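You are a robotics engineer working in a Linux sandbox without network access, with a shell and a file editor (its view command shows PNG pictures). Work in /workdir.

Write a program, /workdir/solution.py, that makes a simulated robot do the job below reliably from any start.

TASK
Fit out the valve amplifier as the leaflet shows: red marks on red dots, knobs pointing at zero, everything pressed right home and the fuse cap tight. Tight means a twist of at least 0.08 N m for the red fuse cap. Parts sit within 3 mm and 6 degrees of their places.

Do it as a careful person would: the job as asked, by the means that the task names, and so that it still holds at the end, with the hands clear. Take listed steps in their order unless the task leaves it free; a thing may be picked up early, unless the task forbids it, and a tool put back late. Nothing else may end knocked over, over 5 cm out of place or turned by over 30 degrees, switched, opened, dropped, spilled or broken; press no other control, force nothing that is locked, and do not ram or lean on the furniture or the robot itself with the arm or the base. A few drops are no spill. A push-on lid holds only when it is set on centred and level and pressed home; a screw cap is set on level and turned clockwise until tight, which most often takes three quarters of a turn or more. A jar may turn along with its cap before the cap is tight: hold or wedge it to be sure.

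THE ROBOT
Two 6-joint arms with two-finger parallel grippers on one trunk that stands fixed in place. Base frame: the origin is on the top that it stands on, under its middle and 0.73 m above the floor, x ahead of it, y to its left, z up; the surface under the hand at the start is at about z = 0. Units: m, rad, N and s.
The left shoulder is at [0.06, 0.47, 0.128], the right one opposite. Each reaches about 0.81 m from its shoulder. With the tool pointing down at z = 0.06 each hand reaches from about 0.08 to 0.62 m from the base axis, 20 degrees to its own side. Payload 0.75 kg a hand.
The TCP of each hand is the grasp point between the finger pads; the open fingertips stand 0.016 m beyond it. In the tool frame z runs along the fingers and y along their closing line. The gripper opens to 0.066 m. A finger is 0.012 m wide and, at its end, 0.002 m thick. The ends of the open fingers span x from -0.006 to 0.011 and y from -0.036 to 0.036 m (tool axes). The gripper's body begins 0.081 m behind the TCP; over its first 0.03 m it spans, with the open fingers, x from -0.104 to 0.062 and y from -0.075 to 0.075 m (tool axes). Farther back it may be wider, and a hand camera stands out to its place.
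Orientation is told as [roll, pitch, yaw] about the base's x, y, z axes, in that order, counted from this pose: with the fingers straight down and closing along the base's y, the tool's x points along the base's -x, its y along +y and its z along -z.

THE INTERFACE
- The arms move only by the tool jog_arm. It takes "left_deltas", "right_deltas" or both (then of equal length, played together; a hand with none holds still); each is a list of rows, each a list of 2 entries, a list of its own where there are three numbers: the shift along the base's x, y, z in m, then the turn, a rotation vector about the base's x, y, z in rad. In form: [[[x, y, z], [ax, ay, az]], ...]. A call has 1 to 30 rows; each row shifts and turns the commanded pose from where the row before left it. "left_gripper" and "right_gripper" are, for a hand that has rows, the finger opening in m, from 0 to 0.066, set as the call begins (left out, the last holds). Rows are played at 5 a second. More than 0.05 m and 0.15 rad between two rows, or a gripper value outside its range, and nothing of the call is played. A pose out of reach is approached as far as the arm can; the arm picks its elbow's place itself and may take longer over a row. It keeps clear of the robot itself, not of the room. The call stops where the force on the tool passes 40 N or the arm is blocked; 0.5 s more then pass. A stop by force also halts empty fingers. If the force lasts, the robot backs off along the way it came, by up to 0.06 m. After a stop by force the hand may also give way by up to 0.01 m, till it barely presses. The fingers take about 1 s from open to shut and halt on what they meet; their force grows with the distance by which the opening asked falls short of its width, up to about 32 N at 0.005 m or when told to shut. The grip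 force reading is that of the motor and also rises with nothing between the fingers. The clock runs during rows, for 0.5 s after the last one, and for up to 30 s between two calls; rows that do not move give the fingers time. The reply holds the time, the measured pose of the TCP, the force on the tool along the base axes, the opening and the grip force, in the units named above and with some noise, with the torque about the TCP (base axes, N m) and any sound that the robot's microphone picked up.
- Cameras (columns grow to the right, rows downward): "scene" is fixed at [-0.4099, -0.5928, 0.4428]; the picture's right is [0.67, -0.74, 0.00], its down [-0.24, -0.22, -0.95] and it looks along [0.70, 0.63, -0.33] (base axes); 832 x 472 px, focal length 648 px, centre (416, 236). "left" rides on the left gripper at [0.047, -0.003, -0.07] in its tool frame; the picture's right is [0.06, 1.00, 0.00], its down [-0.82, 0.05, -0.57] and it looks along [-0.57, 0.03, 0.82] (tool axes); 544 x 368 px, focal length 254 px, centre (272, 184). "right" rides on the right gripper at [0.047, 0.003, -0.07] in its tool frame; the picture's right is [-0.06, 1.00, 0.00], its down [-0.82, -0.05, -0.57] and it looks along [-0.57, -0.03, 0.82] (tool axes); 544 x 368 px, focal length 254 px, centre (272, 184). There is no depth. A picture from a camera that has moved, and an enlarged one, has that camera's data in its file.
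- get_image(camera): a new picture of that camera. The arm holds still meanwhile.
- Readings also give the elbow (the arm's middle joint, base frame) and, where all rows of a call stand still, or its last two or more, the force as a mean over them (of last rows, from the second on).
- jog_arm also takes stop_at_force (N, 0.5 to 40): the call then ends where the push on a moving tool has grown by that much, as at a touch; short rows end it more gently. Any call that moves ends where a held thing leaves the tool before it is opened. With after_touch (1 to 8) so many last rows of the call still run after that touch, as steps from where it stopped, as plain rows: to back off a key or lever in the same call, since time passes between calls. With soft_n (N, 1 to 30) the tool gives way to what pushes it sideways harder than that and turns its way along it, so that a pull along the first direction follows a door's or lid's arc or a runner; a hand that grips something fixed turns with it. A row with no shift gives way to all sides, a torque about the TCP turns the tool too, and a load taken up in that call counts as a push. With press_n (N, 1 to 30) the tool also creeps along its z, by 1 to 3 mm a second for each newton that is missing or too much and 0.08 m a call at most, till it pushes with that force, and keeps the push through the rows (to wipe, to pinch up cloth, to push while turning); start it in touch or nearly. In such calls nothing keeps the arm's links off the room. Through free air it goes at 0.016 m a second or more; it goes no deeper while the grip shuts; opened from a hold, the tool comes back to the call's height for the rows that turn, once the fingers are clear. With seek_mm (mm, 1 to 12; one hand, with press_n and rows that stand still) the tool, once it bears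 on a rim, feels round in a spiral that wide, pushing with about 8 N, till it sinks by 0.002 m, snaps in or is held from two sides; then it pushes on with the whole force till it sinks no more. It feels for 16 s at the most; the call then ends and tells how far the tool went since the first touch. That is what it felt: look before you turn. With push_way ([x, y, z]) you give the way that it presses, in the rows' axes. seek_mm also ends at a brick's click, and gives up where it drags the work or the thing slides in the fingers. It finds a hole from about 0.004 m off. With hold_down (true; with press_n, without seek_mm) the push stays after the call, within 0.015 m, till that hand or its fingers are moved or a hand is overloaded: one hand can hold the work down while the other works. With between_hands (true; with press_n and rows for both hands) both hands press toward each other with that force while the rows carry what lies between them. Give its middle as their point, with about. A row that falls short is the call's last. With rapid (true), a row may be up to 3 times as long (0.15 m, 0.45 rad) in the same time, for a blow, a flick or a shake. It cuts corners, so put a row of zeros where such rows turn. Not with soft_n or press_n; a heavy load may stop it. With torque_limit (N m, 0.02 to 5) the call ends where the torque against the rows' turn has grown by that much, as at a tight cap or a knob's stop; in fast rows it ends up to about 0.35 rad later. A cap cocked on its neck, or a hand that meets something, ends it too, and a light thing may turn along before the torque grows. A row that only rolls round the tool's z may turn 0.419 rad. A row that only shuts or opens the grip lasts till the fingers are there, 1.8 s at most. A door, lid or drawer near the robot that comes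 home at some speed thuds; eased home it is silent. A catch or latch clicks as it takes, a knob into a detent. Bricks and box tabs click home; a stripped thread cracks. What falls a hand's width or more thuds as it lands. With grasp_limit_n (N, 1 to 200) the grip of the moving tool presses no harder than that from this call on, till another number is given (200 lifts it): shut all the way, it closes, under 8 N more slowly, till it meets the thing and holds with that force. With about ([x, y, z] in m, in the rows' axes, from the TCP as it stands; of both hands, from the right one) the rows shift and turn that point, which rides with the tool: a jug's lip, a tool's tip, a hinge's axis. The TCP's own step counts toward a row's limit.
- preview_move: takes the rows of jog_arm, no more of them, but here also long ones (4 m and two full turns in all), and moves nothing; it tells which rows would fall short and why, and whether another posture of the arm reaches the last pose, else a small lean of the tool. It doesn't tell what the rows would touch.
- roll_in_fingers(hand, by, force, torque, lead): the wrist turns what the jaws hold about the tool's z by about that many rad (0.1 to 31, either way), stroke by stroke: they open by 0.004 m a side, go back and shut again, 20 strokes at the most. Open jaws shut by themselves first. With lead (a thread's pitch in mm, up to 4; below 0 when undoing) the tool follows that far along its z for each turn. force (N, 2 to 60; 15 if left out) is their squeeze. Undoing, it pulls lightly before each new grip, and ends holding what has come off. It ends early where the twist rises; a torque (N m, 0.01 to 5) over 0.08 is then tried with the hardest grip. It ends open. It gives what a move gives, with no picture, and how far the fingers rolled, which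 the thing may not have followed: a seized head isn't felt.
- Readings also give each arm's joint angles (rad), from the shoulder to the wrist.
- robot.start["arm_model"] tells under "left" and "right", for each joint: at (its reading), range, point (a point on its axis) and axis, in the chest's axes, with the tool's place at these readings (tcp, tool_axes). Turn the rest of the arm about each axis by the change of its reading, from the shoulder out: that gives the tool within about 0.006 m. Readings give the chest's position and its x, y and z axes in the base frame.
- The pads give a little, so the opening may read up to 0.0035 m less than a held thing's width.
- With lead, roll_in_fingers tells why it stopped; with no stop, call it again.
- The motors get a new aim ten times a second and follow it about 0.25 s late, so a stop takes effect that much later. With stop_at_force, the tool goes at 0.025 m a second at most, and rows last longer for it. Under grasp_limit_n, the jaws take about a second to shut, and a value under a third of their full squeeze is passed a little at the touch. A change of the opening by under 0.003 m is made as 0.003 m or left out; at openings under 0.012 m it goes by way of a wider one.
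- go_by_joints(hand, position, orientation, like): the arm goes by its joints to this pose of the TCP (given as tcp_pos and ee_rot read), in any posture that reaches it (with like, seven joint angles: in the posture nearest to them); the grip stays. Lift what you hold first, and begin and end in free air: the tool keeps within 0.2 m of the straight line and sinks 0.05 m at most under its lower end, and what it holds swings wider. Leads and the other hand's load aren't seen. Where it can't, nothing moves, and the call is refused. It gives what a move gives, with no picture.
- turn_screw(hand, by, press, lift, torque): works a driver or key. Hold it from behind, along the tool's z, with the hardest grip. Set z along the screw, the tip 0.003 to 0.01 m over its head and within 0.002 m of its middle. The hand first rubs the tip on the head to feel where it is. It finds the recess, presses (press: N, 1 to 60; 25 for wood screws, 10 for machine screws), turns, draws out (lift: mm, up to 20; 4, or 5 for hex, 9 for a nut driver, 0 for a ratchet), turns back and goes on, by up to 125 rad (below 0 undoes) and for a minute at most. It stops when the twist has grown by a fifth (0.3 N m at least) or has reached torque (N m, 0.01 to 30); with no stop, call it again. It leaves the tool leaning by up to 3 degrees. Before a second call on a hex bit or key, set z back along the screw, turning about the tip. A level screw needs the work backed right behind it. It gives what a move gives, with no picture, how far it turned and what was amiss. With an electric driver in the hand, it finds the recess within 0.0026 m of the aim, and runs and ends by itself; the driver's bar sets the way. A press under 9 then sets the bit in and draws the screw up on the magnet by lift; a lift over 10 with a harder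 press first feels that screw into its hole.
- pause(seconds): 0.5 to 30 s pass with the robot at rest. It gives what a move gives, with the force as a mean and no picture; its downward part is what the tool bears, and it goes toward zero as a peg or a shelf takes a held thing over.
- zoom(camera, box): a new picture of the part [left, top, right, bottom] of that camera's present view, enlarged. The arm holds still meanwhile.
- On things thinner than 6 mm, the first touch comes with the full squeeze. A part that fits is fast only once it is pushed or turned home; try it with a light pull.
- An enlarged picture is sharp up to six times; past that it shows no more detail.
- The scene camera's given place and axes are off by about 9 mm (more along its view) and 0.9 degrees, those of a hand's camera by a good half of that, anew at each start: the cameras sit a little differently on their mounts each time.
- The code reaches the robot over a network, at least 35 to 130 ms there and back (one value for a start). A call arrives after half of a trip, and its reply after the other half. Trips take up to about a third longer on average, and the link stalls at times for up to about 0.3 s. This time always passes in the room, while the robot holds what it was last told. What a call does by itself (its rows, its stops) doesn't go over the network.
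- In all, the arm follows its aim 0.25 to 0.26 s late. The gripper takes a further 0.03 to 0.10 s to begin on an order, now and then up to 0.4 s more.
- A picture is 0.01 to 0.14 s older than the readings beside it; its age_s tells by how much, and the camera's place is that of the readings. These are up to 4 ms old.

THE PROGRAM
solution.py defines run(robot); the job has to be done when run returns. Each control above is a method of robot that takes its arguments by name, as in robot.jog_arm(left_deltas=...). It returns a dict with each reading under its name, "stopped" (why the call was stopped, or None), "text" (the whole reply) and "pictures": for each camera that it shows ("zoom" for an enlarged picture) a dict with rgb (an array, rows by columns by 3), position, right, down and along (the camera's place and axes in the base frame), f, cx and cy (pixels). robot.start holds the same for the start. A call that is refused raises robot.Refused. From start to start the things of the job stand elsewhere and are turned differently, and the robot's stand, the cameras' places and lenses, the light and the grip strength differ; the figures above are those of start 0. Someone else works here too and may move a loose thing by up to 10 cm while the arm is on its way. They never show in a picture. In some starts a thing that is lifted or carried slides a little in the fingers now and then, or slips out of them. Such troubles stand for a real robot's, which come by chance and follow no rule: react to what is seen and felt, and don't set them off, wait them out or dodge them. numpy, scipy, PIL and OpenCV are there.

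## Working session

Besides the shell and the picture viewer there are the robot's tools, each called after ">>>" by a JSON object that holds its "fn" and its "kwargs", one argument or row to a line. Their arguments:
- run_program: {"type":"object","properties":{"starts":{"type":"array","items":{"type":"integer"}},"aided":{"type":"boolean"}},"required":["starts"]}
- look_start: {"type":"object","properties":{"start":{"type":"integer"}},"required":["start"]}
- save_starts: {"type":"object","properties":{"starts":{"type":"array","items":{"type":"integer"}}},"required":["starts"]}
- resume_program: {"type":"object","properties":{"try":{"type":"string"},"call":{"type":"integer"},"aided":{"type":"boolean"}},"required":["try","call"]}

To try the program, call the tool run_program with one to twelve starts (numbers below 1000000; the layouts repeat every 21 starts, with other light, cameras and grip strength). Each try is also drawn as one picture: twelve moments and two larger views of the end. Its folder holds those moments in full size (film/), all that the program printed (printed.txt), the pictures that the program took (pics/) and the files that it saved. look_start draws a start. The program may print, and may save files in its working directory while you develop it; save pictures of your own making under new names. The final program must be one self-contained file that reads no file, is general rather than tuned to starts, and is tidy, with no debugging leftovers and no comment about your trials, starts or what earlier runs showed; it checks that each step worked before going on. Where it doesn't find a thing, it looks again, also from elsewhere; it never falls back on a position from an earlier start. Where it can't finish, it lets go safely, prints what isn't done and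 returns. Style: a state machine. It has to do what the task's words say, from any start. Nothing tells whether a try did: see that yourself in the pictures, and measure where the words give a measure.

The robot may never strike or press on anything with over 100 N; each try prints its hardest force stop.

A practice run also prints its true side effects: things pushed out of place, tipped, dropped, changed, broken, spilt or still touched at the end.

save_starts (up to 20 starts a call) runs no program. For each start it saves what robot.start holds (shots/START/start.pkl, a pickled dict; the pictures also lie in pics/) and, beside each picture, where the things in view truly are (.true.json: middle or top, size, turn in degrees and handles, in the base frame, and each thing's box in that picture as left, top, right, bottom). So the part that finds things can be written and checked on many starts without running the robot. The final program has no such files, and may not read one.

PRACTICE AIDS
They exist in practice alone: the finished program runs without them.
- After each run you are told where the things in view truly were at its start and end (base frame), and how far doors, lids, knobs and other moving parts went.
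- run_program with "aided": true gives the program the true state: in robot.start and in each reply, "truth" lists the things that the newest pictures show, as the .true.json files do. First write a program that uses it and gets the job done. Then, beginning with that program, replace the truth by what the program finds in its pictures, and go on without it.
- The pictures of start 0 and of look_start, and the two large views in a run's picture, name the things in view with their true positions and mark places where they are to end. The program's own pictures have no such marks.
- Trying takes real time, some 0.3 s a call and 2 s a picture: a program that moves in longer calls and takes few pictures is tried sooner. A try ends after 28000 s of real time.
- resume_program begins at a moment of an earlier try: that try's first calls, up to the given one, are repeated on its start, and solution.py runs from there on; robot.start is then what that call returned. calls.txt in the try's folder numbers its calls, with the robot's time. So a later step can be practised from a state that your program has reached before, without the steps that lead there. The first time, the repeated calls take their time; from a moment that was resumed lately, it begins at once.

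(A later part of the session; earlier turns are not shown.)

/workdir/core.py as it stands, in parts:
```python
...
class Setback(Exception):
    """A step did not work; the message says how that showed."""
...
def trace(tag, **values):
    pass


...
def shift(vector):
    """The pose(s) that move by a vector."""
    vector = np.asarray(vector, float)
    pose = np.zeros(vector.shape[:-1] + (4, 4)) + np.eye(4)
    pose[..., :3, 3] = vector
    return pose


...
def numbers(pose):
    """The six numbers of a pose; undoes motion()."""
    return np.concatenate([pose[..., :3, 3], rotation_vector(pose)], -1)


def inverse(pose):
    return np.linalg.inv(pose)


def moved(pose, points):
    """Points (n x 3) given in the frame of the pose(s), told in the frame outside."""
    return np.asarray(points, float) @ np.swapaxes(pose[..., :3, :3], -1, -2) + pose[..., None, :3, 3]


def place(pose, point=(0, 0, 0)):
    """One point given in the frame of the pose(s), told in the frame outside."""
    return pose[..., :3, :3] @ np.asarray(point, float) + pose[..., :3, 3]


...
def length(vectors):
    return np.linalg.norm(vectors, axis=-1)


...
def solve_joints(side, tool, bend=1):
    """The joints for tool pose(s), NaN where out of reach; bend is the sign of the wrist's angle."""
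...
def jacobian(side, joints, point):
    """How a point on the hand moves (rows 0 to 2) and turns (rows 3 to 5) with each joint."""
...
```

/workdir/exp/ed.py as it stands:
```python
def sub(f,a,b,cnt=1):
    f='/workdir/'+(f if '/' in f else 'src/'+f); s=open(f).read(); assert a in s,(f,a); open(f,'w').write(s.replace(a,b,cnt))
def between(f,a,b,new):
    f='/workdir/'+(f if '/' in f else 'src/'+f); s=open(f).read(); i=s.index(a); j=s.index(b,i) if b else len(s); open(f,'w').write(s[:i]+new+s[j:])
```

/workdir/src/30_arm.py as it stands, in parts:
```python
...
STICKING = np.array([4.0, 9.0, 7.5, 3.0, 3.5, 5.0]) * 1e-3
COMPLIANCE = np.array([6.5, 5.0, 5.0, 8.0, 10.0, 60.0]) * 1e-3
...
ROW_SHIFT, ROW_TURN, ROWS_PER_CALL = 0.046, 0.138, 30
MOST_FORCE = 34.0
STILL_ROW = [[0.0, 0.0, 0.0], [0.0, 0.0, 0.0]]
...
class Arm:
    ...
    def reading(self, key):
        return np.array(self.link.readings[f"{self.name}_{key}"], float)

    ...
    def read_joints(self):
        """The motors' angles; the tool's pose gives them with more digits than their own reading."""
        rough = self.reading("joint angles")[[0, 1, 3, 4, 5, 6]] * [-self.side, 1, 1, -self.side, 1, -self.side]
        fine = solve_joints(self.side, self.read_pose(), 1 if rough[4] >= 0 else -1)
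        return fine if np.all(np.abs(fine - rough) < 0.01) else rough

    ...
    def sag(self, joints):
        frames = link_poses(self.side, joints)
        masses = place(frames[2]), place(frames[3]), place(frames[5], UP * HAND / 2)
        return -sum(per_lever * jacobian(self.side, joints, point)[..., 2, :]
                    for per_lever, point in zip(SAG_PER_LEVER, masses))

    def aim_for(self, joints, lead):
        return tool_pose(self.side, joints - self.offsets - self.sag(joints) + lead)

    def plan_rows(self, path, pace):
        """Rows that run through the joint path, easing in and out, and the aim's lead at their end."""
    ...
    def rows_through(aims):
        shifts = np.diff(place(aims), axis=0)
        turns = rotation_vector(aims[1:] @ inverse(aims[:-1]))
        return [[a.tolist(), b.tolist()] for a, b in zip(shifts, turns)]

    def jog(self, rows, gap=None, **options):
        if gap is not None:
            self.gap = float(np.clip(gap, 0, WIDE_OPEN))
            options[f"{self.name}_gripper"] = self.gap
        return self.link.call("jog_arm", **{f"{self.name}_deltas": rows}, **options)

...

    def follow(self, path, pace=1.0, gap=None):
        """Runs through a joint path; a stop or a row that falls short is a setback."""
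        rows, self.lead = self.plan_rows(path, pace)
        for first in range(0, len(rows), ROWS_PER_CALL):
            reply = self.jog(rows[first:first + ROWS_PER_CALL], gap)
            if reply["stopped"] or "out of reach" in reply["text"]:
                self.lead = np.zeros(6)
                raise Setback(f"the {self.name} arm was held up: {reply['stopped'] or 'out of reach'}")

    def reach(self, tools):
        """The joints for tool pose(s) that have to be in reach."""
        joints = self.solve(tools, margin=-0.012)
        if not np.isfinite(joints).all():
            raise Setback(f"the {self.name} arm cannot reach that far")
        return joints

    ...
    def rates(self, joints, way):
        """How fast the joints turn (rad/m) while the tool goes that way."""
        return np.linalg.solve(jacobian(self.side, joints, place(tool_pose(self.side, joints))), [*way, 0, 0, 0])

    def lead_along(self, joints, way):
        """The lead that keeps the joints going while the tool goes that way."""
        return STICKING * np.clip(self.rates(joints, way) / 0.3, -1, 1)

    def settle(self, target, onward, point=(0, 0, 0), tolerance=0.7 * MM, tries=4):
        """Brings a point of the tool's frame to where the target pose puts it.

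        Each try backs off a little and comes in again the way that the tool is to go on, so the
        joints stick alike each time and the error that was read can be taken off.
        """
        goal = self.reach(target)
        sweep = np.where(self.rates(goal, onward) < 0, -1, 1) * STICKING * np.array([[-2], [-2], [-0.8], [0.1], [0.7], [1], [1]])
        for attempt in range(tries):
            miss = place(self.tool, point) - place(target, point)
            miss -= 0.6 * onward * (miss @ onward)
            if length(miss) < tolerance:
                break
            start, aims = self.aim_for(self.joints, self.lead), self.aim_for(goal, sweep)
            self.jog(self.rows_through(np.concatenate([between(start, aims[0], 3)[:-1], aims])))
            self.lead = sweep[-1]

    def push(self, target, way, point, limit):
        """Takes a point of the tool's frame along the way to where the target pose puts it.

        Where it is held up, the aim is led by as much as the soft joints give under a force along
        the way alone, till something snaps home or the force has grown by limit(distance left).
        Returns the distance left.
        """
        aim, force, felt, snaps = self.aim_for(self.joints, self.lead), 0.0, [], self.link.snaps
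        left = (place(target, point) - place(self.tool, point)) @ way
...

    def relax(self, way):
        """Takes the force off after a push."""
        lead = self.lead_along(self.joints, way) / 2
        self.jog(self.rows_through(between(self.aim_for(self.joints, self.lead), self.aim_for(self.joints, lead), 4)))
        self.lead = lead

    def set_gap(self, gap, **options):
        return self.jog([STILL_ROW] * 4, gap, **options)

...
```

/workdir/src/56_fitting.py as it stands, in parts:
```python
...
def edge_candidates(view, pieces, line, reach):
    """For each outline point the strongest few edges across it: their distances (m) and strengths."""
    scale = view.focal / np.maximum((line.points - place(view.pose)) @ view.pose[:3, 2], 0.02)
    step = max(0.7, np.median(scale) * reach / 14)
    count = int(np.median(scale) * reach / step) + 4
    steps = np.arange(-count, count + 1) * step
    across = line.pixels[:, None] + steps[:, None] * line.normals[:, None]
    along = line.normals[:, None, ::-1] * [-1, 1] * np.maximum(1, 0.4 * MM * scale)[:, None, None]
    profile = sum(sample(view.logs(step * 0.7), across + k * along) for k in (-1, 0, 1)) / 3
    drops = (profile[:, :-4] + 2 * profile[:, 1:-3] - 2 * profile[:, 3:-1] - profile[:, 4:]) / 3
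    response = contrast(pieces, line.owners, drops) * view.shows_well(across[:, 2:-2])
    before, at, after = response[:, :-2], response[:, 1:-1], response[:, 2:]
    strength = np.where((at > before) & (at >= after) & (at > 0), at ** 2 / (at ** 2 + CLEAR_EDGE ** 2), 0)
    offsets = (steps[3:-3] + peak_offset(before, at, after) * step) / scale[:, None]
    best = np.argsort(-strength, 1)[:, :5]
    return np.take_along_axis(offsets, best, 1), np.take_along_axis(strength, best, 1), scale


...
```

```bash
cd /workdir && cat src/86_screwing.py src/90_job.py; cat exp/h2.py; cat st.py; cat dev_full.py; cat build.py
```

```text
# ------------------------------------------------------------------------------------------------
# Screwing the fuse cap tight: strokes of the wrist, with the fingers upright round the cap
# ------------------------------------------------------------------------------------------------

TIGHT_TWIST = 0.08
CAP_PITCH = 1.5 * MM
CAP_GAP = 0.032
TWIST_ROW, TWIST_ROWS, SINK_PER_ROW = 0.12, 3, 0.1 * MM


def free_rolls(cell, arm, cap):
    """The least and the most roll that the tool can turn to from where it is."""
    rolls = np.linspace(JOINT_LOW[5] + 0.08, JOINT_HIGH[5] - 0.08, 60) + arm.offsets[5]
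    postures = np.column_stack([np.tile(arm.joints[:5], (len(rolls), 1)), rolls])
    blocked = rolls[arm_clearance(arm, postures, cell.furniture(cap), CAP_GAP) < MM]
    now = arm.joints[5]
    return (max(blocked[blocked < now] + 0.15, default=rolls[0]), min(blocked[blocked > now] - 0.15, default=rolls[-1]))


def read_twist(arm):
    """The twist against a clockwise turn, the wrist's friction included; the mean of some readings."""
    twists = [-arm.reading("moment") @ arm.tool[:3, 2]]
    for _ in range(2):
        arm.link.call("pause", seconds=0.5)
        twists.append(-arm.reading("moment") @ arm.tool[:3, 2])
    return np.mean(twists)


def stroke(arm, last_roll, easy):
    """Turns the gripped cap till the last roll or till it resists; returns the turn, and whether it did.

    easy collects the twists of the free turning. A cap that holds fast pushes the hand aside.
    """
    start, first_roll, rows, resists = place(arm.tool), arm.joints[5], 0, False
    axis = arm.aim_for(arm.joints, arm.lead)[:3, 2]
    while not resists and arm.joints[5] + TWIST_ROW * TWIST_ROWS < last_roll:
        reply = arm.jog([[(-UP * SINK_PER_ROW).tolist(), (axis * TWIST_ROW).tolist()]] * TWIST_ROWS)
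        rows += TWIST_ROWS
        twist, aside = read_twist(arm), length((place(arm.tool) - start)[:2])
        resists = bool(reply["stopped"]) or aside > 3 * MM or (len(easy) > 1 and twist > np.median(easy) + TIGHT_TWIST)
        trace("twist", roll=arm.joints[5] - first_roll, twist=twist, aside=aside / MM, sunk=(start - place(arm.tool))[2] / MM, resists=resists)
        if not resists:
            easy.append(twist)
    unpressed = max(rows * SINK_PER_ROW - (start - place(arm.tool))[2], 0)
    arm.jog([[(UP * unpressed).tolist(), STILL_ROW[1]]])
    return arm.joints[5] - first_roll, resists


def screw_tight(cell, arm, cap, chassis):
    """Screws on the cap that stands on its holder, till it resists at once under a new grip as well."""
    hold = CAP.holds[0]
    tools = chassis @ cap.home @ shift(UP * (hold.height + hold.back + 2) * MM) @ pointing(circle(24), 0, 0)
    joints = arm.solve(tools, -0.012)
    joints = joints[np.isfinite(joints[:, 0])]
    joints = joints[arm_clearance(arm, joints, cell.furniture(cap), CAP_GAP) > MM]
    if not len(joints):
        raise Setback(f"the {arm.name} arm cannot get at the fuse cap")
    posture = joints[np.abs(joints[:, 5] - arm.joints[5]).argmin()]
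    if length(place(arm.tool) - place(tools[0])) > 0.01:
        cell.go(arm, arm.reach(shift(UP * 0.04) @ tool_pose(arm.side, posture)), CAP_GAP)
        arm.line(tool_pose(arm.side, posture), 0.15)
    easy, resisted = [], False
    for _ in range(10):
        posture[5] = arm.joints[5]
        arm.follow([posture], 0.15, CAP_GAP)
        posture[5], last_roll = free_rolls(cell, arm, cap)
        arm.follow([posture])
        arm.settle(tool_pose(arm.side, posture), -UP)
        arm.set_gap(0.0)
        if abs(arm.opening - hold.width * MM) > 4 * MM:
            raise Setback("the fuse cap is not between the fingers")
        turned, resists = stroke(arm, last_roll, easy)
        arm.set_gap(CAP_GAP)
        if resisted and resists and turned < 2.5 * TWIST_ROW * TWIST_ROWS:
            return arm.back_off(UP)
        resisted = resists
    raise Setback("the fuse cap does not come tight")
# ------------------------------------------------------------------------------------------------
# The job as a state machine. Each state does one thing, checks it, and names the next state.
# ------------------------------------------------------------------------------------------------

SETBACKS_PER_STEP = 10
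SEATED = 1.5 * MM
# A picture that makes no sense can also fail in the arithmetic.
FAULTS = Setback, ValueError, IndexError, cv2.error


class State(Enum):
    CALIBRATE = auto()
    FIND_CHASSIS = auto()
    SURVEY = auto()
    CHOOSE = auto()
    LOCATE = auto()
    TAKE = auto()
    CARRY = auto()
    SET_DOWN = auto()
    ALIGN = auto()
    PRESS = auto()
    SCREW = auto()
    CHECK = auto()
    PRESS_HOME = auto()
    RECOVER = auto()
    FINISH = auto()
    END = auto()


class Job:
    def __init__(self, robot):
        self.cell = Cell(robot)
        self.steps = list(STEPS)
        self.state = State.CALIBRATE
        self.calibrated = self.surveyed = False
        self.setbacks = self.legs = 0
        self.thing = self.plan = self.rest = self.insertion = self.error = None

    def run(self):
        while self.state is not State.END:
            trace("state", job=self)
            try:
                self.state = getattr(self, self.state.name.lower())()
            except FAULTS as setback:
                self.note(setback)
                self.state = State.RECOVER if self.setbacks <= SETBACKS_PER_STEP else State.FINISH

    def note(self, setback):
        print(f"{self.state.name}: {setback}")
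        trace("setback", setback=setback, job=self)
        self.setbacks += 1
        self.cell.unrest = min(0.4 * self.setbacks, 1.6)
        self.surveyed &= not isinstance(setback, Missing)

    # Getting to know the cell

    def calibrate(self):
        self.cell.calibrate()
        self.calibrated = True
        return State.SURVEY

    def find_chassis(self):
        cell = self.cell
        arm = cell.other(cell.holder) if cell.holder else cell.nearest(place(cell.chassis))
        cell.park(cell.other(arm))
        cell.find_chassis(arm, CALIBRATED)
        return State.CHOOSE if self.surveyed else State.SURVEY

    def survey(self):
        self.cell.survey()
        kinds = [thing.kind for thing in self.cell.things]
        wanted = [step.kind for step in STEPS] + [VALVE_BLOCK, FUSE_BLOCK, LEAFLET]
        lacking = [kind for kind in wanted if kinds.count(kind) < wanted.count(kind)]
        if lacking and self.setbacks < 2:
            raise Missing(Thing(lacking[0], None))
        self.surveyed = True
        return State.CHOOSE

    # Getting a part to its place

    def choose(self):
        cell = self.cell
        if not self.steps:
            return State.FINISH
        if cell.holder:
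            self.plan = Plan(cell, self.thing, self.steps[0])
            return State.CARRY
        if self.insertion and self.thing.home is not None:
            self.insertion.chassis = cell.chassis
            self.insertion.watch()
            return State.CHECK
        things = cell.loose(self.steps[0].kind)
        if not things:
            raise Missing(Thing(self.steps[0].kind, None))
        self.thing = things[cell.varied(np.array([0.2 * lean(thing.pose) for thing in things])).argmin()]
        return State.LOCATE

    def locate(self):
        cell, thing = self.cell, self.thing
        self.legs += 1
        if self.legs % 6 == 0:
            raise Missing(thing)
        arm = cell.nearest(thing.middle)
        cell.park(cell.other(arm))
        view = locate(cell, arm, thing)
        if thing.kind.shape.marks and not find_mark(cell, arm, thing, view) and upright(thing.pose):
            raise Setback(f"the mark of the {thing.kind.name} does not show")
        return State.TAKE

    def take(self):
        self.plan = Plan(self.cell, self.thing, self.steps[0])
        arm, grip = self.plan.choose_grip()
        take(self.cell, arm, self.thing, grip)
        return State.CARRY

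    def carry(self):
        home, self.rest = self.plan.choose_place(self.cell.holder)
        if home is None:
            return State.SET_DOWN
        self.insertion = Insertion(self.cell, self.cell.holder, home)
        self.insertion.arrive()
        return State.ALIGN

    def set_down(self):
        set_down(self.cell, self.cell.holder, self.rest)
        return State.LOCATE

    # Fitting it

    def align(self):
        self.insertion.align()
        return State.PRESS

    def press(self):
        insertion, arm = self.insertion, self.insertion.arm
        if not insertion.press():
            insertion.lift()
            return State.ALIGN
        self.thing.home = insertion.home
        if self.thing.kind is CAP:
            arm.held = None
            arm.set_gap(CAP_GAP)
            return State.SCREW
        let_go(arm)
        self.cell.set_chassis(self.cell.chassis)
        return State.CHECK

    def screw(self):
        insertion = self.insertion
        self.cell.park(insertion.watcher)
        screw_tight(self.cell, insertion.arm, self.thing, insertion.chassis)
        insertion.presses += 1
        insertion.watch()
        return State.CHECK

    def check(self):
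        insertion, kind = self.insertion, self.thing.kind
        self.error = error = insertion.inspect()
        insertion.looks += 1
        if error is None and not insertion.snapped:
            if insertion.looks >= 3:
                self.cell.things.remove(self.thing)
                self.insertion = None
                raise Missing(self.thing)
            raise Setback(f"the {kind.name} does not show in its place")
        if kind is CAP and not insertion.presses:
            return State.SCREW
        seated = error is None or error[2, 3] < SEATED
        if insertion.presses < 2 and not (seated and (insertion.snapped or insertion.presses or kind is FUSE)):
            return State.SCREW if kind is CAP else State.PRESS_HOME
        if not seated and error[2, 3] > 2 * SEATED:
            print(f"Not done: the {kind.name} stands {error[2, 3] / MM:.0f} mm proud.")
        trace("done", job=self)
        self.steps.pop(0)
        self.insertion, self.setbacks, self.legs, self.cell.unrest = None, 0, 0, 0.0
        return State.CHOOSE

    def press_home(self):
        self.insertion.press_home(max(self.error[2, 3], 0))
        self.insertion.watch()
        return State.CHECK

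    # Setbacks, and the end

    def recover(self):
        """Frees both hands from what they touch, and forgets a part that has slipped out."""
        cell = self.cell
        for arm in cell.arms:
            if arm.has_lost_hold():
                cell.things.remove(arm.held)
                arm.held, self.surveyed = None, False
            if cell.room(arm) < 0.015:
                if not arm.held and arm.gap < MM:
                    arm.set_gap(arm.opening + 0.012)
                arm.back_off(UP if arm.held else -arm.tool[:3, 2])
        return State.FIND_CHASSIS if self.calibrated else State.CALIBRATE

    def finish(self):
        cell = self.cell
        for action in [self.recover, self.put_away, *(partial(cell.park, arm) for arm in cell.arms)]:
            for _ in range(3):
                try:
                    action()
                    break
                except FAULTS as setback:
                    self.note(setback)
        print("Not done: " + ", ".join(step.kind.name for step in self.steps) if self.steps else "All parts are fitted.")
        return State.END

    def put_away(self):
        """Sets a part that is still held down wherever it can rest."""
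        arm = self.cell.holder
        if arm:
            rests = resting_places(self.cell, arm.held).reshape(-1, 4, 4)
            costs = self.cell.varied(hold_costs(self.cell, arm, arm.held, rests, [arm.grip], STAND_OFF)[:, 0])
            if not np.isfinite(costs).any():
                raise Setback(f"there is no place to set the {arm.held.kind.name} down")
            set_down(self.cell, arm, rests[costs.argmin()])


def run(robot):
    Job(robot).run()
import sys,os; sys.path[:0]=['/workdir','/workdir/exp']
os.environ.setdefault('OMP_NUM_THREADS','1'); os.environ.setdefault('OPENBLAS_NUM_THREADS','1')
import core
from core import *
from dev import *
import copyreg, traceback, resource, builtins
cv2.setNumThreads(1)
NAMES={'small valve':SMALL_VALVE,'large valve':LARGE_VALVE,'blue can capacitor':CAPACITOR,'red fuse cap':CAP,'large cream knob':LARGE_KNOB,'small cream knob':SMALL_KNOB,'valve guard':GUARD,'beech valve block':VALVE_BLOCK,'beech fuse block':FUSE_BLOCK,'ceramic fuse':FUSE,'leaflet':LEAFLET}
TRUE={k.name:n for n,k in NAMES.items()}
COL={'dark':(0,255,0),'bright':(0,200,255),'red':(255,255,0),'blue':(255,255,0),'wood':(0,80,255),'cream':(255,0,255),'any':(255,0,255)}
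class T: n=0; robot=None; f=None; base=0; job=None; seen={}; marks=[]; handled=None
KINDS={k.name:k for k in NAMES.values()}
def kind_named(n): return KINDS[n]
copyreg.pickle(Kind,lambda k:(kind_named,(k.name,)))
def link_from(r,snaps): l=Link.__new__(Link); l.snaps=snaps; l.readings=r; return l
copyreg.pickle(Link,lambda l:(link_from,(slim(l.readings),l.snaps)))
def ncall(): return len(T.robot.calls)+T.base
def now(): return '[%d|%.0f]'%(ncall(),T.robot.t)
def n6(pose): x=numbers(pose); return np.r_[x[:3]*1000,np.degrees(x[3:])].round(1)
def shot(v,tag,things=(),label='',chassis=None,floor=-1):
    im=np.ascontiguousarray((255*(v.rgb/255)**0.75*(0.75+0.25*v.free[...,None])).astype(np.uint8))
    def dot(p,c,r=0.7): cv2.circle(im,(int(p[0]*16),int(p[1]*16)),int(r*16),c,-1,cv2.LINE_AA,4)
    for pieces,pose in things:
        L=outline(v,pieces,pose,2*MM if len(things)==1 else 5*MM,floor=floor)
        for p,o in zip(L.pixels,L.owners): dot(p,COL[pieces[o].look])
    if chassis is not None:
        for p in v.project(moved(chassis,SPOT_PLACES)):
            if abs(p).max()<2000: dot(p,(255,128,0))
    T.n+=1; cv2.putText(im,'%d %s %s'%(T.n,tag,label),(3,14),0,0.5,(255,255,0),1,cv2.LINE_AA)
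    os.makedirs('t',exist_ok=True); cv2.imwrite('t/%03d.jpg'%T.n,im[...,::-1],[1,88]); return T.n
def keep(**k):
    if T.f is None: T.f=open('records.pkl','wb')
    pickle.dump(dict(k,call=ncall(),truth=dict(T.robot.truth)),T.f); T.f.flush()
def true_rel(kind,home):
    """true pose of the part against its home: mm x y z, yaw, tilt"""
    tr=T.robot.truth
    if TRUE[kind.name] not in tr or 'amplifier chassis' not in tr: return ''
    c=tr['amplifier chassis'][0]; C=on_table(*c['centre'][:2],np.radians(c['yaw'])); want=place(home,kind.shape.middle)
    t=min(tr[TRUE[kind.name]],key=lambda t:length(place(inverse(C),t['centre'])-want))
    return 'TRUE %s yaw %.0f tilt %.0f'%(((place(inverse(C),t['centre'])-want)*1000).round(0),np.degrees(wrapped(np.radians(t['yaw']-c['yaw']))),t['tilt'])
def hook(name,k,r):
    if name in('jog_arm',) and (r.get('stopped') or r.get('heard')): P(now(),'!!',r.get('stopped') or '',r.get('heard') or '')
    j=T.job; busy=TRUE[j.thing.kind.name] if j and j.thing else None
    if j and j.cell.holder: T.handled=busy
    if name not in('start','get_image','zoom'): return
    for n,ts in T.robot.fresh.items():
        if 'key' in n: continue
        old=T.seen.setdefault(n,[]); used=set()
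        dist=lambda t,o: length(np.subtract(t['centre'],o['centre']))+0.0008*abs(np.degrees(wrapped(np.radians(t['yaw']-o['yaw']))))
        for t in sorted(ts,key=lambda t:min([dist(t,o) for o in old]+[9])):
            d=[dist(t,o)+9*(i in used) for i,o in enumerate(old)]
            if len(old)<(2 if n=='small valve' else 1) and (not d or min(d)>0.02): used.add(len(old)); old.append(t); continue
            i=int(np.argmin(d)); used.add(i); mine=n==T.handled
            if d[i]>0.0035 and not mine: P(now(),'MOVED',n,old[i]['centre'],old[i]['yaw'],old[i]['tilt'],'->',t['centre'],t['yaw'],t['tilt'])
            if d[i]>0.0035 or mine: old[i]=t
        if n==T.handled and not j.cell.holder and not j.insertion and j.state is State.LOCATE: T.handled=None
def trace(tag,**k):
    if 'fit' in k:
        f,th=k['fit'],k['thing']; views=k.get('views') or [k['view']]
        pieces=th.kind.shape.pieces if len(f.support)==len(th.kind.shape.pieces) else th.kind.shape.body
        ns=[shot(v,tag,[(pieces,f.pose)],'%s %.2f'%(th.kind.name,f.score),chassis=k.get('chassis')) for v in views]
        arm=k.get('arm')
        keep(tag=tag,n=ns,views=[pack(v) for v in views],kind=th.kind.name,prior=th.pose,pose=f.pose,score=f.score,grip=arm and arm.grip and vars(arm.grip).copy(),chassis=k.get('chassis'))
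        extra=''
        if 'error' in k:
            extra=' marks %s ERR %s %s'%(T.marks[-2:],n6(k['error']@shift(UP*th.kind.shape.corners[:,2].min()*(tag=='measure'))),true_rel(th.kind,T.job.insertion.home))
        if tag=='mark': i=len(th.kind.shape.body); extra=' mark %.2f %.0f'%(f.support[i],f.amount[i]*1000)
        if tag=='held': extra=' (slid %.2f kept %.2f)'%T.slid
        P(now(),tag,ns,th.kind.name,'%.2f'%f.score,'d',n6(inverse(th.pose)@f.pose),extra)
    elif tag=='slid': T.slid=(k['score'],k['kept'])
    elif tag=='marks': T.marks=T.marks[-1:]+[k['count']]
    elif tag=='push':
        a=k['arm']; P('   push F%.0f left %.1f'%(k['force'],k['left']*1000),(k['miss']*1000).round(1),a.reading('wrist_force'),k['reply']['stopped'] or '',k['reply'].get('heard') or '')
    elif tag=='grip':
        g=k['grip']; z=g.pose[:3,2]; P(now(),'grip',k['arm'].name,'cost %.2f h%.0f w%.0f tilt %.0f eye'%(k['cost'],g.height*1000,g.width*1000,np.degrees(np.arccos(-z[2]))),(place(g.pose@k['arm'].mount)*1000).round())
    elif tag=='closed':
        a=k['arm']; P(now(),'closed %.1f F %.1f miss'%(a.opening*1000,a.reading('finger_force')),n6(inverse(k['target'])@a.tool))
    elif tag=='above rest':
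        a=k['arm']; P(now(),tag,n6(inverse(k['rest'])@a.carried().pose))
    elif tag=='state':
        j=k['job']; os.makedirs('cp',exist_ok=True); pickle.dump(j,open('cp/%d.pkl'%ncall(),'wb')); P(now(),'==',j.state.name,j.steps[0].kind.name if j.steps else '','cpu %.0f'%time.process_time())
    elif tag=='setback':
        e=k['setback']; tb=traceback.extract_tb(e.__traceback__)
        P(now(),'SETBACK',k['job'].state.name,type(e).__name__,e,'|',' '.join('%s:%d'%(f.name,f.lineno) for f in tb[1:]))
    elif tag=='done':
        j=k['job']; P(now(),'DONE',j.thing.kind.name,'legs',j.legs,'snapped',j.insertion.snapped,'presses',j.insertion.presses,'tries',j.insertion.tries,true_rel(j.thing.kind,j.thing.home))
    elif tag=='chassis':
        c=T.robot.truth.get('amplifier chassis'); P(now(),tag,k['arm'].name,k['count'],None if k['chassis'] is None else n6(k['chassis']),c and (c[0]['centre'],c[0]['yaw']))
    elif tag=='identify': P('   identify',[q.name for q in k['kinds']],np.sort(k['scores'],1)[:,::-1][:,:4].round(2).tolist())
    elif tag=='survey':
        c=k['cell']; ns=[shot(v,tag,[(t.kind.shape.body,t.pose) for t in c.things]) for v in k['views']]
        keep(tag=tag,n=ns,views=[pack(v) for v in k['views']],chassis=c.chassis,things=[(t.kind.name,t.pose,t.home) for t in c.things]); o=[]
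        for th in c.things:
            tr=[np.array(t['centre']) for t in T.seen.get(TRUE[th.kind.name],[])]
            if th.home is None: o.append('%s %s'%(th.kind.name,'%.0f'%(min(length(th.middle-x) for x in tr)*1000) if tr else (th.middle*1000).round()))
        P(now(),tag,ns[0],ns[-1],'; '.join(o),'clutter',len(c.clutter))
    else: P(now(),tag,' '.join('%s=%s'%(a,round(float(b),3) if isinstance(b,(float,np.floating)) else b) for a,b in k.items()))
core.trace=trace
core.print=lambda *a: P(now(),'PRINT',*a) if a[0].startswith(('Not','All')) else None
def finish(robot):
    robot.get_image(camera='scene')
    a=T.job.cell.arms
    for arm in a: arm.look()
    P(now(),'END cpu %.0f rss %.0f'%(time.process_time(),resource.getrusage(0).ru_maxrss/1024))
    for s in STEPS: P('   FINAL',s.kind.name,true_rel(s.kind,s.home))
@guarded
def full(robot):
    T.robot=robot; robot.hook=hook; hook('start',{},robot.start); T.job=Job(robot); T.job.run(); finish(robot)
def resumed(run,call,prepare=None):
    @guarded
    def go(robot):
        T.robot=robot; T.base=call; robot.hook=hook
        T.job=j=pickle.load(open('/workdir/runs/%s/cp/%d.pkl'%(run,call),'rb')); j.cell.link.robot=robot
        if prepare: prepare(j)
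        j.run(); finish(robot)
    return go
def custom(run,call,f):
    @guarded
    def go(robot):
        T.robot=robot; T.base=call; robot.hook=hook
        T.job=j=pickle.load(open('/workdir/runs/%s/cp/%d.pkl'%(run,call),'rb')); j.cell.link.robot=robot
        f(j)
    return go
"""short summary of runs: st.py prefix"""
import sys,glob,re
for d in sorted(sum([glob.glob('/workdir/runs/%s*'%p) for p in sys.argv[1:]],[])):
    try: L=open(d+'/log.txt').read().splitlines()
    except OSError: print(d,'no log'); continue
    print('#',d.split('/')[-1]); done=[]; seen={}; n=0
    for l in L:
        l=re.sub(r'\s+',' ',l).replace('[ ','[').replace(' ]',']').replace('. ',' ').replace('.]',']')
        m=re.search(r'DONE (.*) legs (\d+) snapped (\w+) presses (\d+) tries (\d+)',l)
        if m: done.append(m[1].replace('small ','s').replace('large ','l').replace('fuse cap','cap')[:5]+('/L'+m[2] if m[2]!='1' else '')+('/nosnap' if m[3]=='False' and 'fuse' not in m[1] else '')+('/P'+m[4] if int(m[4])>('cap' in m[1].split()) else '')+('/T'+m[5] if m[5]!='0' else ''))
        elif re.search('SETBACK|MOVED|PRINT|END|Error|stopped|thud|crack|pop',l) and 'push F' not in l: 
            key=re.sub(r'[-\d.]+','',l); seen[key]=seen.get(key,0)+1; n+=seen[key]<=1
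            if seen[key]<=1 and (n<=12 or 'END' in l): print('  ',l[:150])
        elif 'FINAL' in l and len(done)==9:
            m=re.search(r'FINAL (.*) TRUE \[(.*)\] yaw (\S+) tilt (\S+)',l)
            if m:
                v=[abs(float(x)) for x in m[2].split()]; y=abs(float(m[3])); y=0 if 'fuse' in m[1] else min(y,abs(180-y)) if 'guard' in m[1] else y
                if max(v)>1.5 or y>3 or float(m[4])>2: print('  ',l)
    print('   done:',' '.join(done))
import sys; sys.path[:0]=['/workdir','/workdir/exp']
import h2
def run(robot): h2.full(robot)
import glob,sys,ast,re
files=sorted(glob.glob('/workdir/src/*.py'))
src='\n\n'.join(open(f).read() for f in files)
open('/workdir/core.py','w').write(src)
print(len(src.splitlines()),'lines')
if len(sys.argv)>1:
    src='\n\n'.join(open(f).read() for f in files if '01_trace' not in f)
    drop=set()
    for n in ast.walk(ast.parse(src)):
        if isinstance(n,ast.Expr) and isinstance(n.value,ast.Call) and getattr(n.value.func,'id','')=='trace': drop|=set(range(n.lineno,n.end_lineno+1))
    out=''.join(l for i,l in enumerate(src.splitlines(True),1) if i not in drop)
    ast.parse(out); assert 'trace' not in out
    open('/workdir/'+(sys.argv[1] if sys.argv[1].endswith('.py') else 'solution.py'),'w').write(out); print('stripped',len(out.splitlines()))
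```

```bash
cd /workdir && cat exp/ed.py && cp -r src bak/src_0140 && cat > /tmp/e1.py <<'EOF'
import sys; sys.path.insert(0,'/workdir/exp')
from ed import *
# ---- arm
between('30_arm.py','    def follow(self','    def reach(self','''    def play(self, rows, gap=None):
        """Plays rows in free air; a stop or a row that falls short is a setback."""
        for first in range(0, len(rows), ROWS_PER_CALL):
            reply = self.jog(rows[first:first + ROWS_PER_CALL], gap)
            if reply["stopped"] or "out of reach" in reply["text"]:
                self.lead = np.zeros(6)
                raise Setback(f"the {self.name} arm was held up: {reply['stopped'] or 'out of reach'}")

    def follow(self, path, pace=1.0, gap=None):
        rows, self.lead = self.plan_rows(path, pace)
        self.play(rows, gap)

''')
between('30_arm.py','    def settle(self','    def push(self','''    def settle(self, target, onward, points=((0, 0, 0),), tolerance=0.7 * MM, tries=4):
        """Brings points of the tool's frame to where the target pose puts them.

        Each try backs off a little and comes in again the way that the tool is to go on, so the
        joints stick alike each time and the error that was read can be taken off.
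        """
        goal = self.reach(target)
        sweep = np.outer([-2, -2, -0.8, 0.1, 0.7, 1, 1], np.where(self.rates(goal, onward) < 0, -STICKING, STICKING))
        for _ in range(tries):
            misses = moved(self.tool, points) - moved(target, points)
            if length(misses - 0.6 * np.outer(misses @ onward, onward)).max() < tolerance:
                break
            start, aims = self.aim_for(self.joints, self.lead), self.aim_for(goal, sweep)
            self.lead = sweep[-1]
            self.play(self.rows_through(np.concatenate([between(start, aims[0], 3)[:-1], aims])))

''')
between('30_arm.py','    def push(self','    def relax(self','''    def push(self, way, distance, point, limit):
        """Takes the tool straight along the way; the point, in its frame, is where it may meet something.

        Where it is held up, the aim is led by as much as the soft joints give under a force along
        the way alone, till something snaps home or the force has grown by limit(distance left).
        Returns the distance left.
        """
        target, left = shift(way * distance) @ self.tool, distance
        aim, force, felt, snaps = self.aim_for(self.joints, self.lead), 0.0, [], self.link.snaps
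        while left > 0.6 * MM:
            pose = shift(-way * max(left - 2.5 * MM, 0)) @ target
            goal = self.reach(pose)
            torques = jacobian(self.side, goal, place(pose, point))[:3].T @ way * force
            aim, last = self.aim_for(goal, self.lead_along(goal, way) + COMPLIANCE * torques), aim
            reply = self.jog(self.rows_through(between(last, aim, 3)))
            left, before = (place(target, point) - place(self.tool, point)) @ way, left
            felt.append(-self.reading("wrist_force") @ way)
            trace("push", arm=self, force=force, left=left, miss=numbers(inverse(shift(place(target, point))) @ self.tool @ inverse(target) @ shift(place(target, point))), reply=reply)
            if reply["stopped"]:
                self.lead = np.zeros(6)
                return left
            if before - left < MM:
                most = min(min(felt[:2]) + limit(left), MOST_FORCE)
                if self.link.snaps > snaps or felt[-1] > most or force > limit(left) + 6:
                    break
                force += 2.5
            elif before - left > 4 * MM:
                force = max(force - 2.5, 0.0)
        self.lead = solve_joints(self.side, aim) - self.read_joints() + self.sag(self.joints)
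        self.relax(way)
        return left

''')
sub('30_arm.py','''    def set_gap(self''','''    def seek(self, way, reach_mm):
        """Feels round, pushing along the way, till what the hand holds sinks into its hole."""
        reply = self.jog([STILL_ROW] * 3, press_n=10, seek_mm=reach_mm, push_way=way.tolist())
        trace("seek", text=reply["text"][reply["text"].find("seek"):][:0], stopped=reply["stopped"])
        self.lead = np.zeros(6)

    def set_gap(self''')
# ---- fitting
sub('56_fitting.py','count = int(np.median(scale) * reach / step) + 4','count = max(int(np.median(scale) * reach / step), 1) + 4')
EOF
python3 /tmp/e1.py; ls runs/026*; grep -n -i "seek\|felt\|sank\|sunk" runs/026*/log.txt | cut -c1-400 | head -8
```

```text
def sub(f,a,b,cnt=1):
    f='/workdir/'+(f if '/' in f else 'src/'+f); s=open(f).read(); assert a in s,(f,a); open(f,'w').write(s.replace(a,b,cnt))
def between(f,a,b,new):
    f='/workdir/'+(f if '/' in f else 'src/'+f); s=open(f).read(); i=s.index(a); j=s.index(b,i) if b else len(s); open(f,'w').write(s[:i]+new+s[j:])
calls.pkl
calls.txt
film
film.png
log.txt
pics
printed.txt
records.pkl
solution.py
t
3:SEEK (0, 0, 0) moved [-0.58 -0.28 -7.27] t 18.0 None | t: 365.6 left_tcp_pos: [0.3665, 0.0592, 0.1014] left_ee_rot: [-0.026, -0.242, 0.963] left_wrist_force: [5.3, -7.2, 10.0] left_mean force: [1.35, -1.14, 9.25] left_moment: [-0.05, -0.09, -0.02] left_opening: 0.0264 left_finger_force: 33.2 left_joint angles: [1.019, 0.641, 0.0, 1.058, -0.232, 1.518, 2.0] left_elbow: [0.1791, 0.2771, 0.3331] ri
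8:SEEK (2, 0, 0) moved [ 0.28  1.33 -8.49] t 17.8 None | t: 404.7 left_tcp_pos: [0.3673, 0.0578, 0.0997] left_ee_rot: [-0.002, -0.234, 0.927] left_wrist_force: [-2.5, 2.9, 3.4] left_mean force: [-0.67, 0.33, 9.22] left_moment: [-0.24, -0.09, -0.76] left_opening: 0.0264 left_finger_force: 32.5 left_joint angles: [1.014, 0.658, 0.0, 1.03, -0.218, 1.538, 1.957] left_elbow: [0.1819, 0.2742, 0.3288] ri
13:[270|441] !! stopped in row 3 (left hand): it sank and bears again, or is held from two sides; the commanded pose is now the measured one 
14:SEEK (0, 2, 0) moved [ -2.14   0.63 -16.14] t 14.2 stopped in row 3 (left hand): it sank and bears again, or is held from two sides; the commanded pose is now the measured one | t: 441.3 left_tcp_pos: [0.366, 0.0601, 0.0941] left_ee_rot: [-0.038, -0.211, 0.915] left_wrist_force: [-0.5, 1.4, -0.9] left_mean force: [1.44, -1.71, 8.97] left_moment: [-0.11, 0.06, -0.07] left_opening: 0.0264 left_fi
19:SEEK (-1.5, -1.5, 0) moved [  1.56  -1.87 -13.51] t 18.5 None | t: 480.8 left_tcp_pos: [0.369, 0.0588, 0.0934] left_ee_rot: [0.016, -0.189, 0.895] left_wrist_force: [2.4, -6.1, 6.5] left_mean force: [0.21, -1.18, 9.17] left_moment: [-0.03, 0.02, 0.09] left_opening: 0.0264 left_finger_force: 33.4 left_joint angles: [0.993, 0.656, 0.0, 1.047, -0.175, 1.513, 1.908] left_elbow: [0.1859, 0.2771, 0.3
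24:SEEK (0, 0, 3) moved [ 0.07 -1.66 -6.  ] t 17.9 None | t: 517.5 left_tcp_pos: [0.3684, 0.0581, 0.1022] left_ee_rot: [0.01, -0.203, 0.963] left_wrist_force: [-7.4, 8.5, 11.8] left_mean force: [-2.02, 1.09, 9.32] left_moment: [0.26, 0.3, -0.05] left_opening: 0.0261 left_finger_force: 32.9 left_joint angles: [0.998, 0.665, 0.0, 1.005, -0.182, 1.559, 1.972] left_elbow: [0.1859, 0.2749, 0.3269] righ
29:[327|548] !! stopped in row 3 (left hand): it sank and bears again, or is held from two sides; the commanded pose is now the measured one 
30:SEEK (1.5, -1.5, -3) moved [  0.64   2.44 -16.91] t 6.4 stopped in row 3 (left hand): it sank and bears again, or is held from two sides; the commanded pose is now the measured one | t: 548.3 left_tcp_pos: [0.3679, 0.0598, 0.0925] left_ee_rot: [-0.012, -0.188, 0.838] left_wrist_force: [-0.6, 0.5, -0.7] left_mean force: [0.09, -0.97, 7.56] left_moment: [-0.11, 0.0, 0.02] left_opening: 0.0261 lef
```

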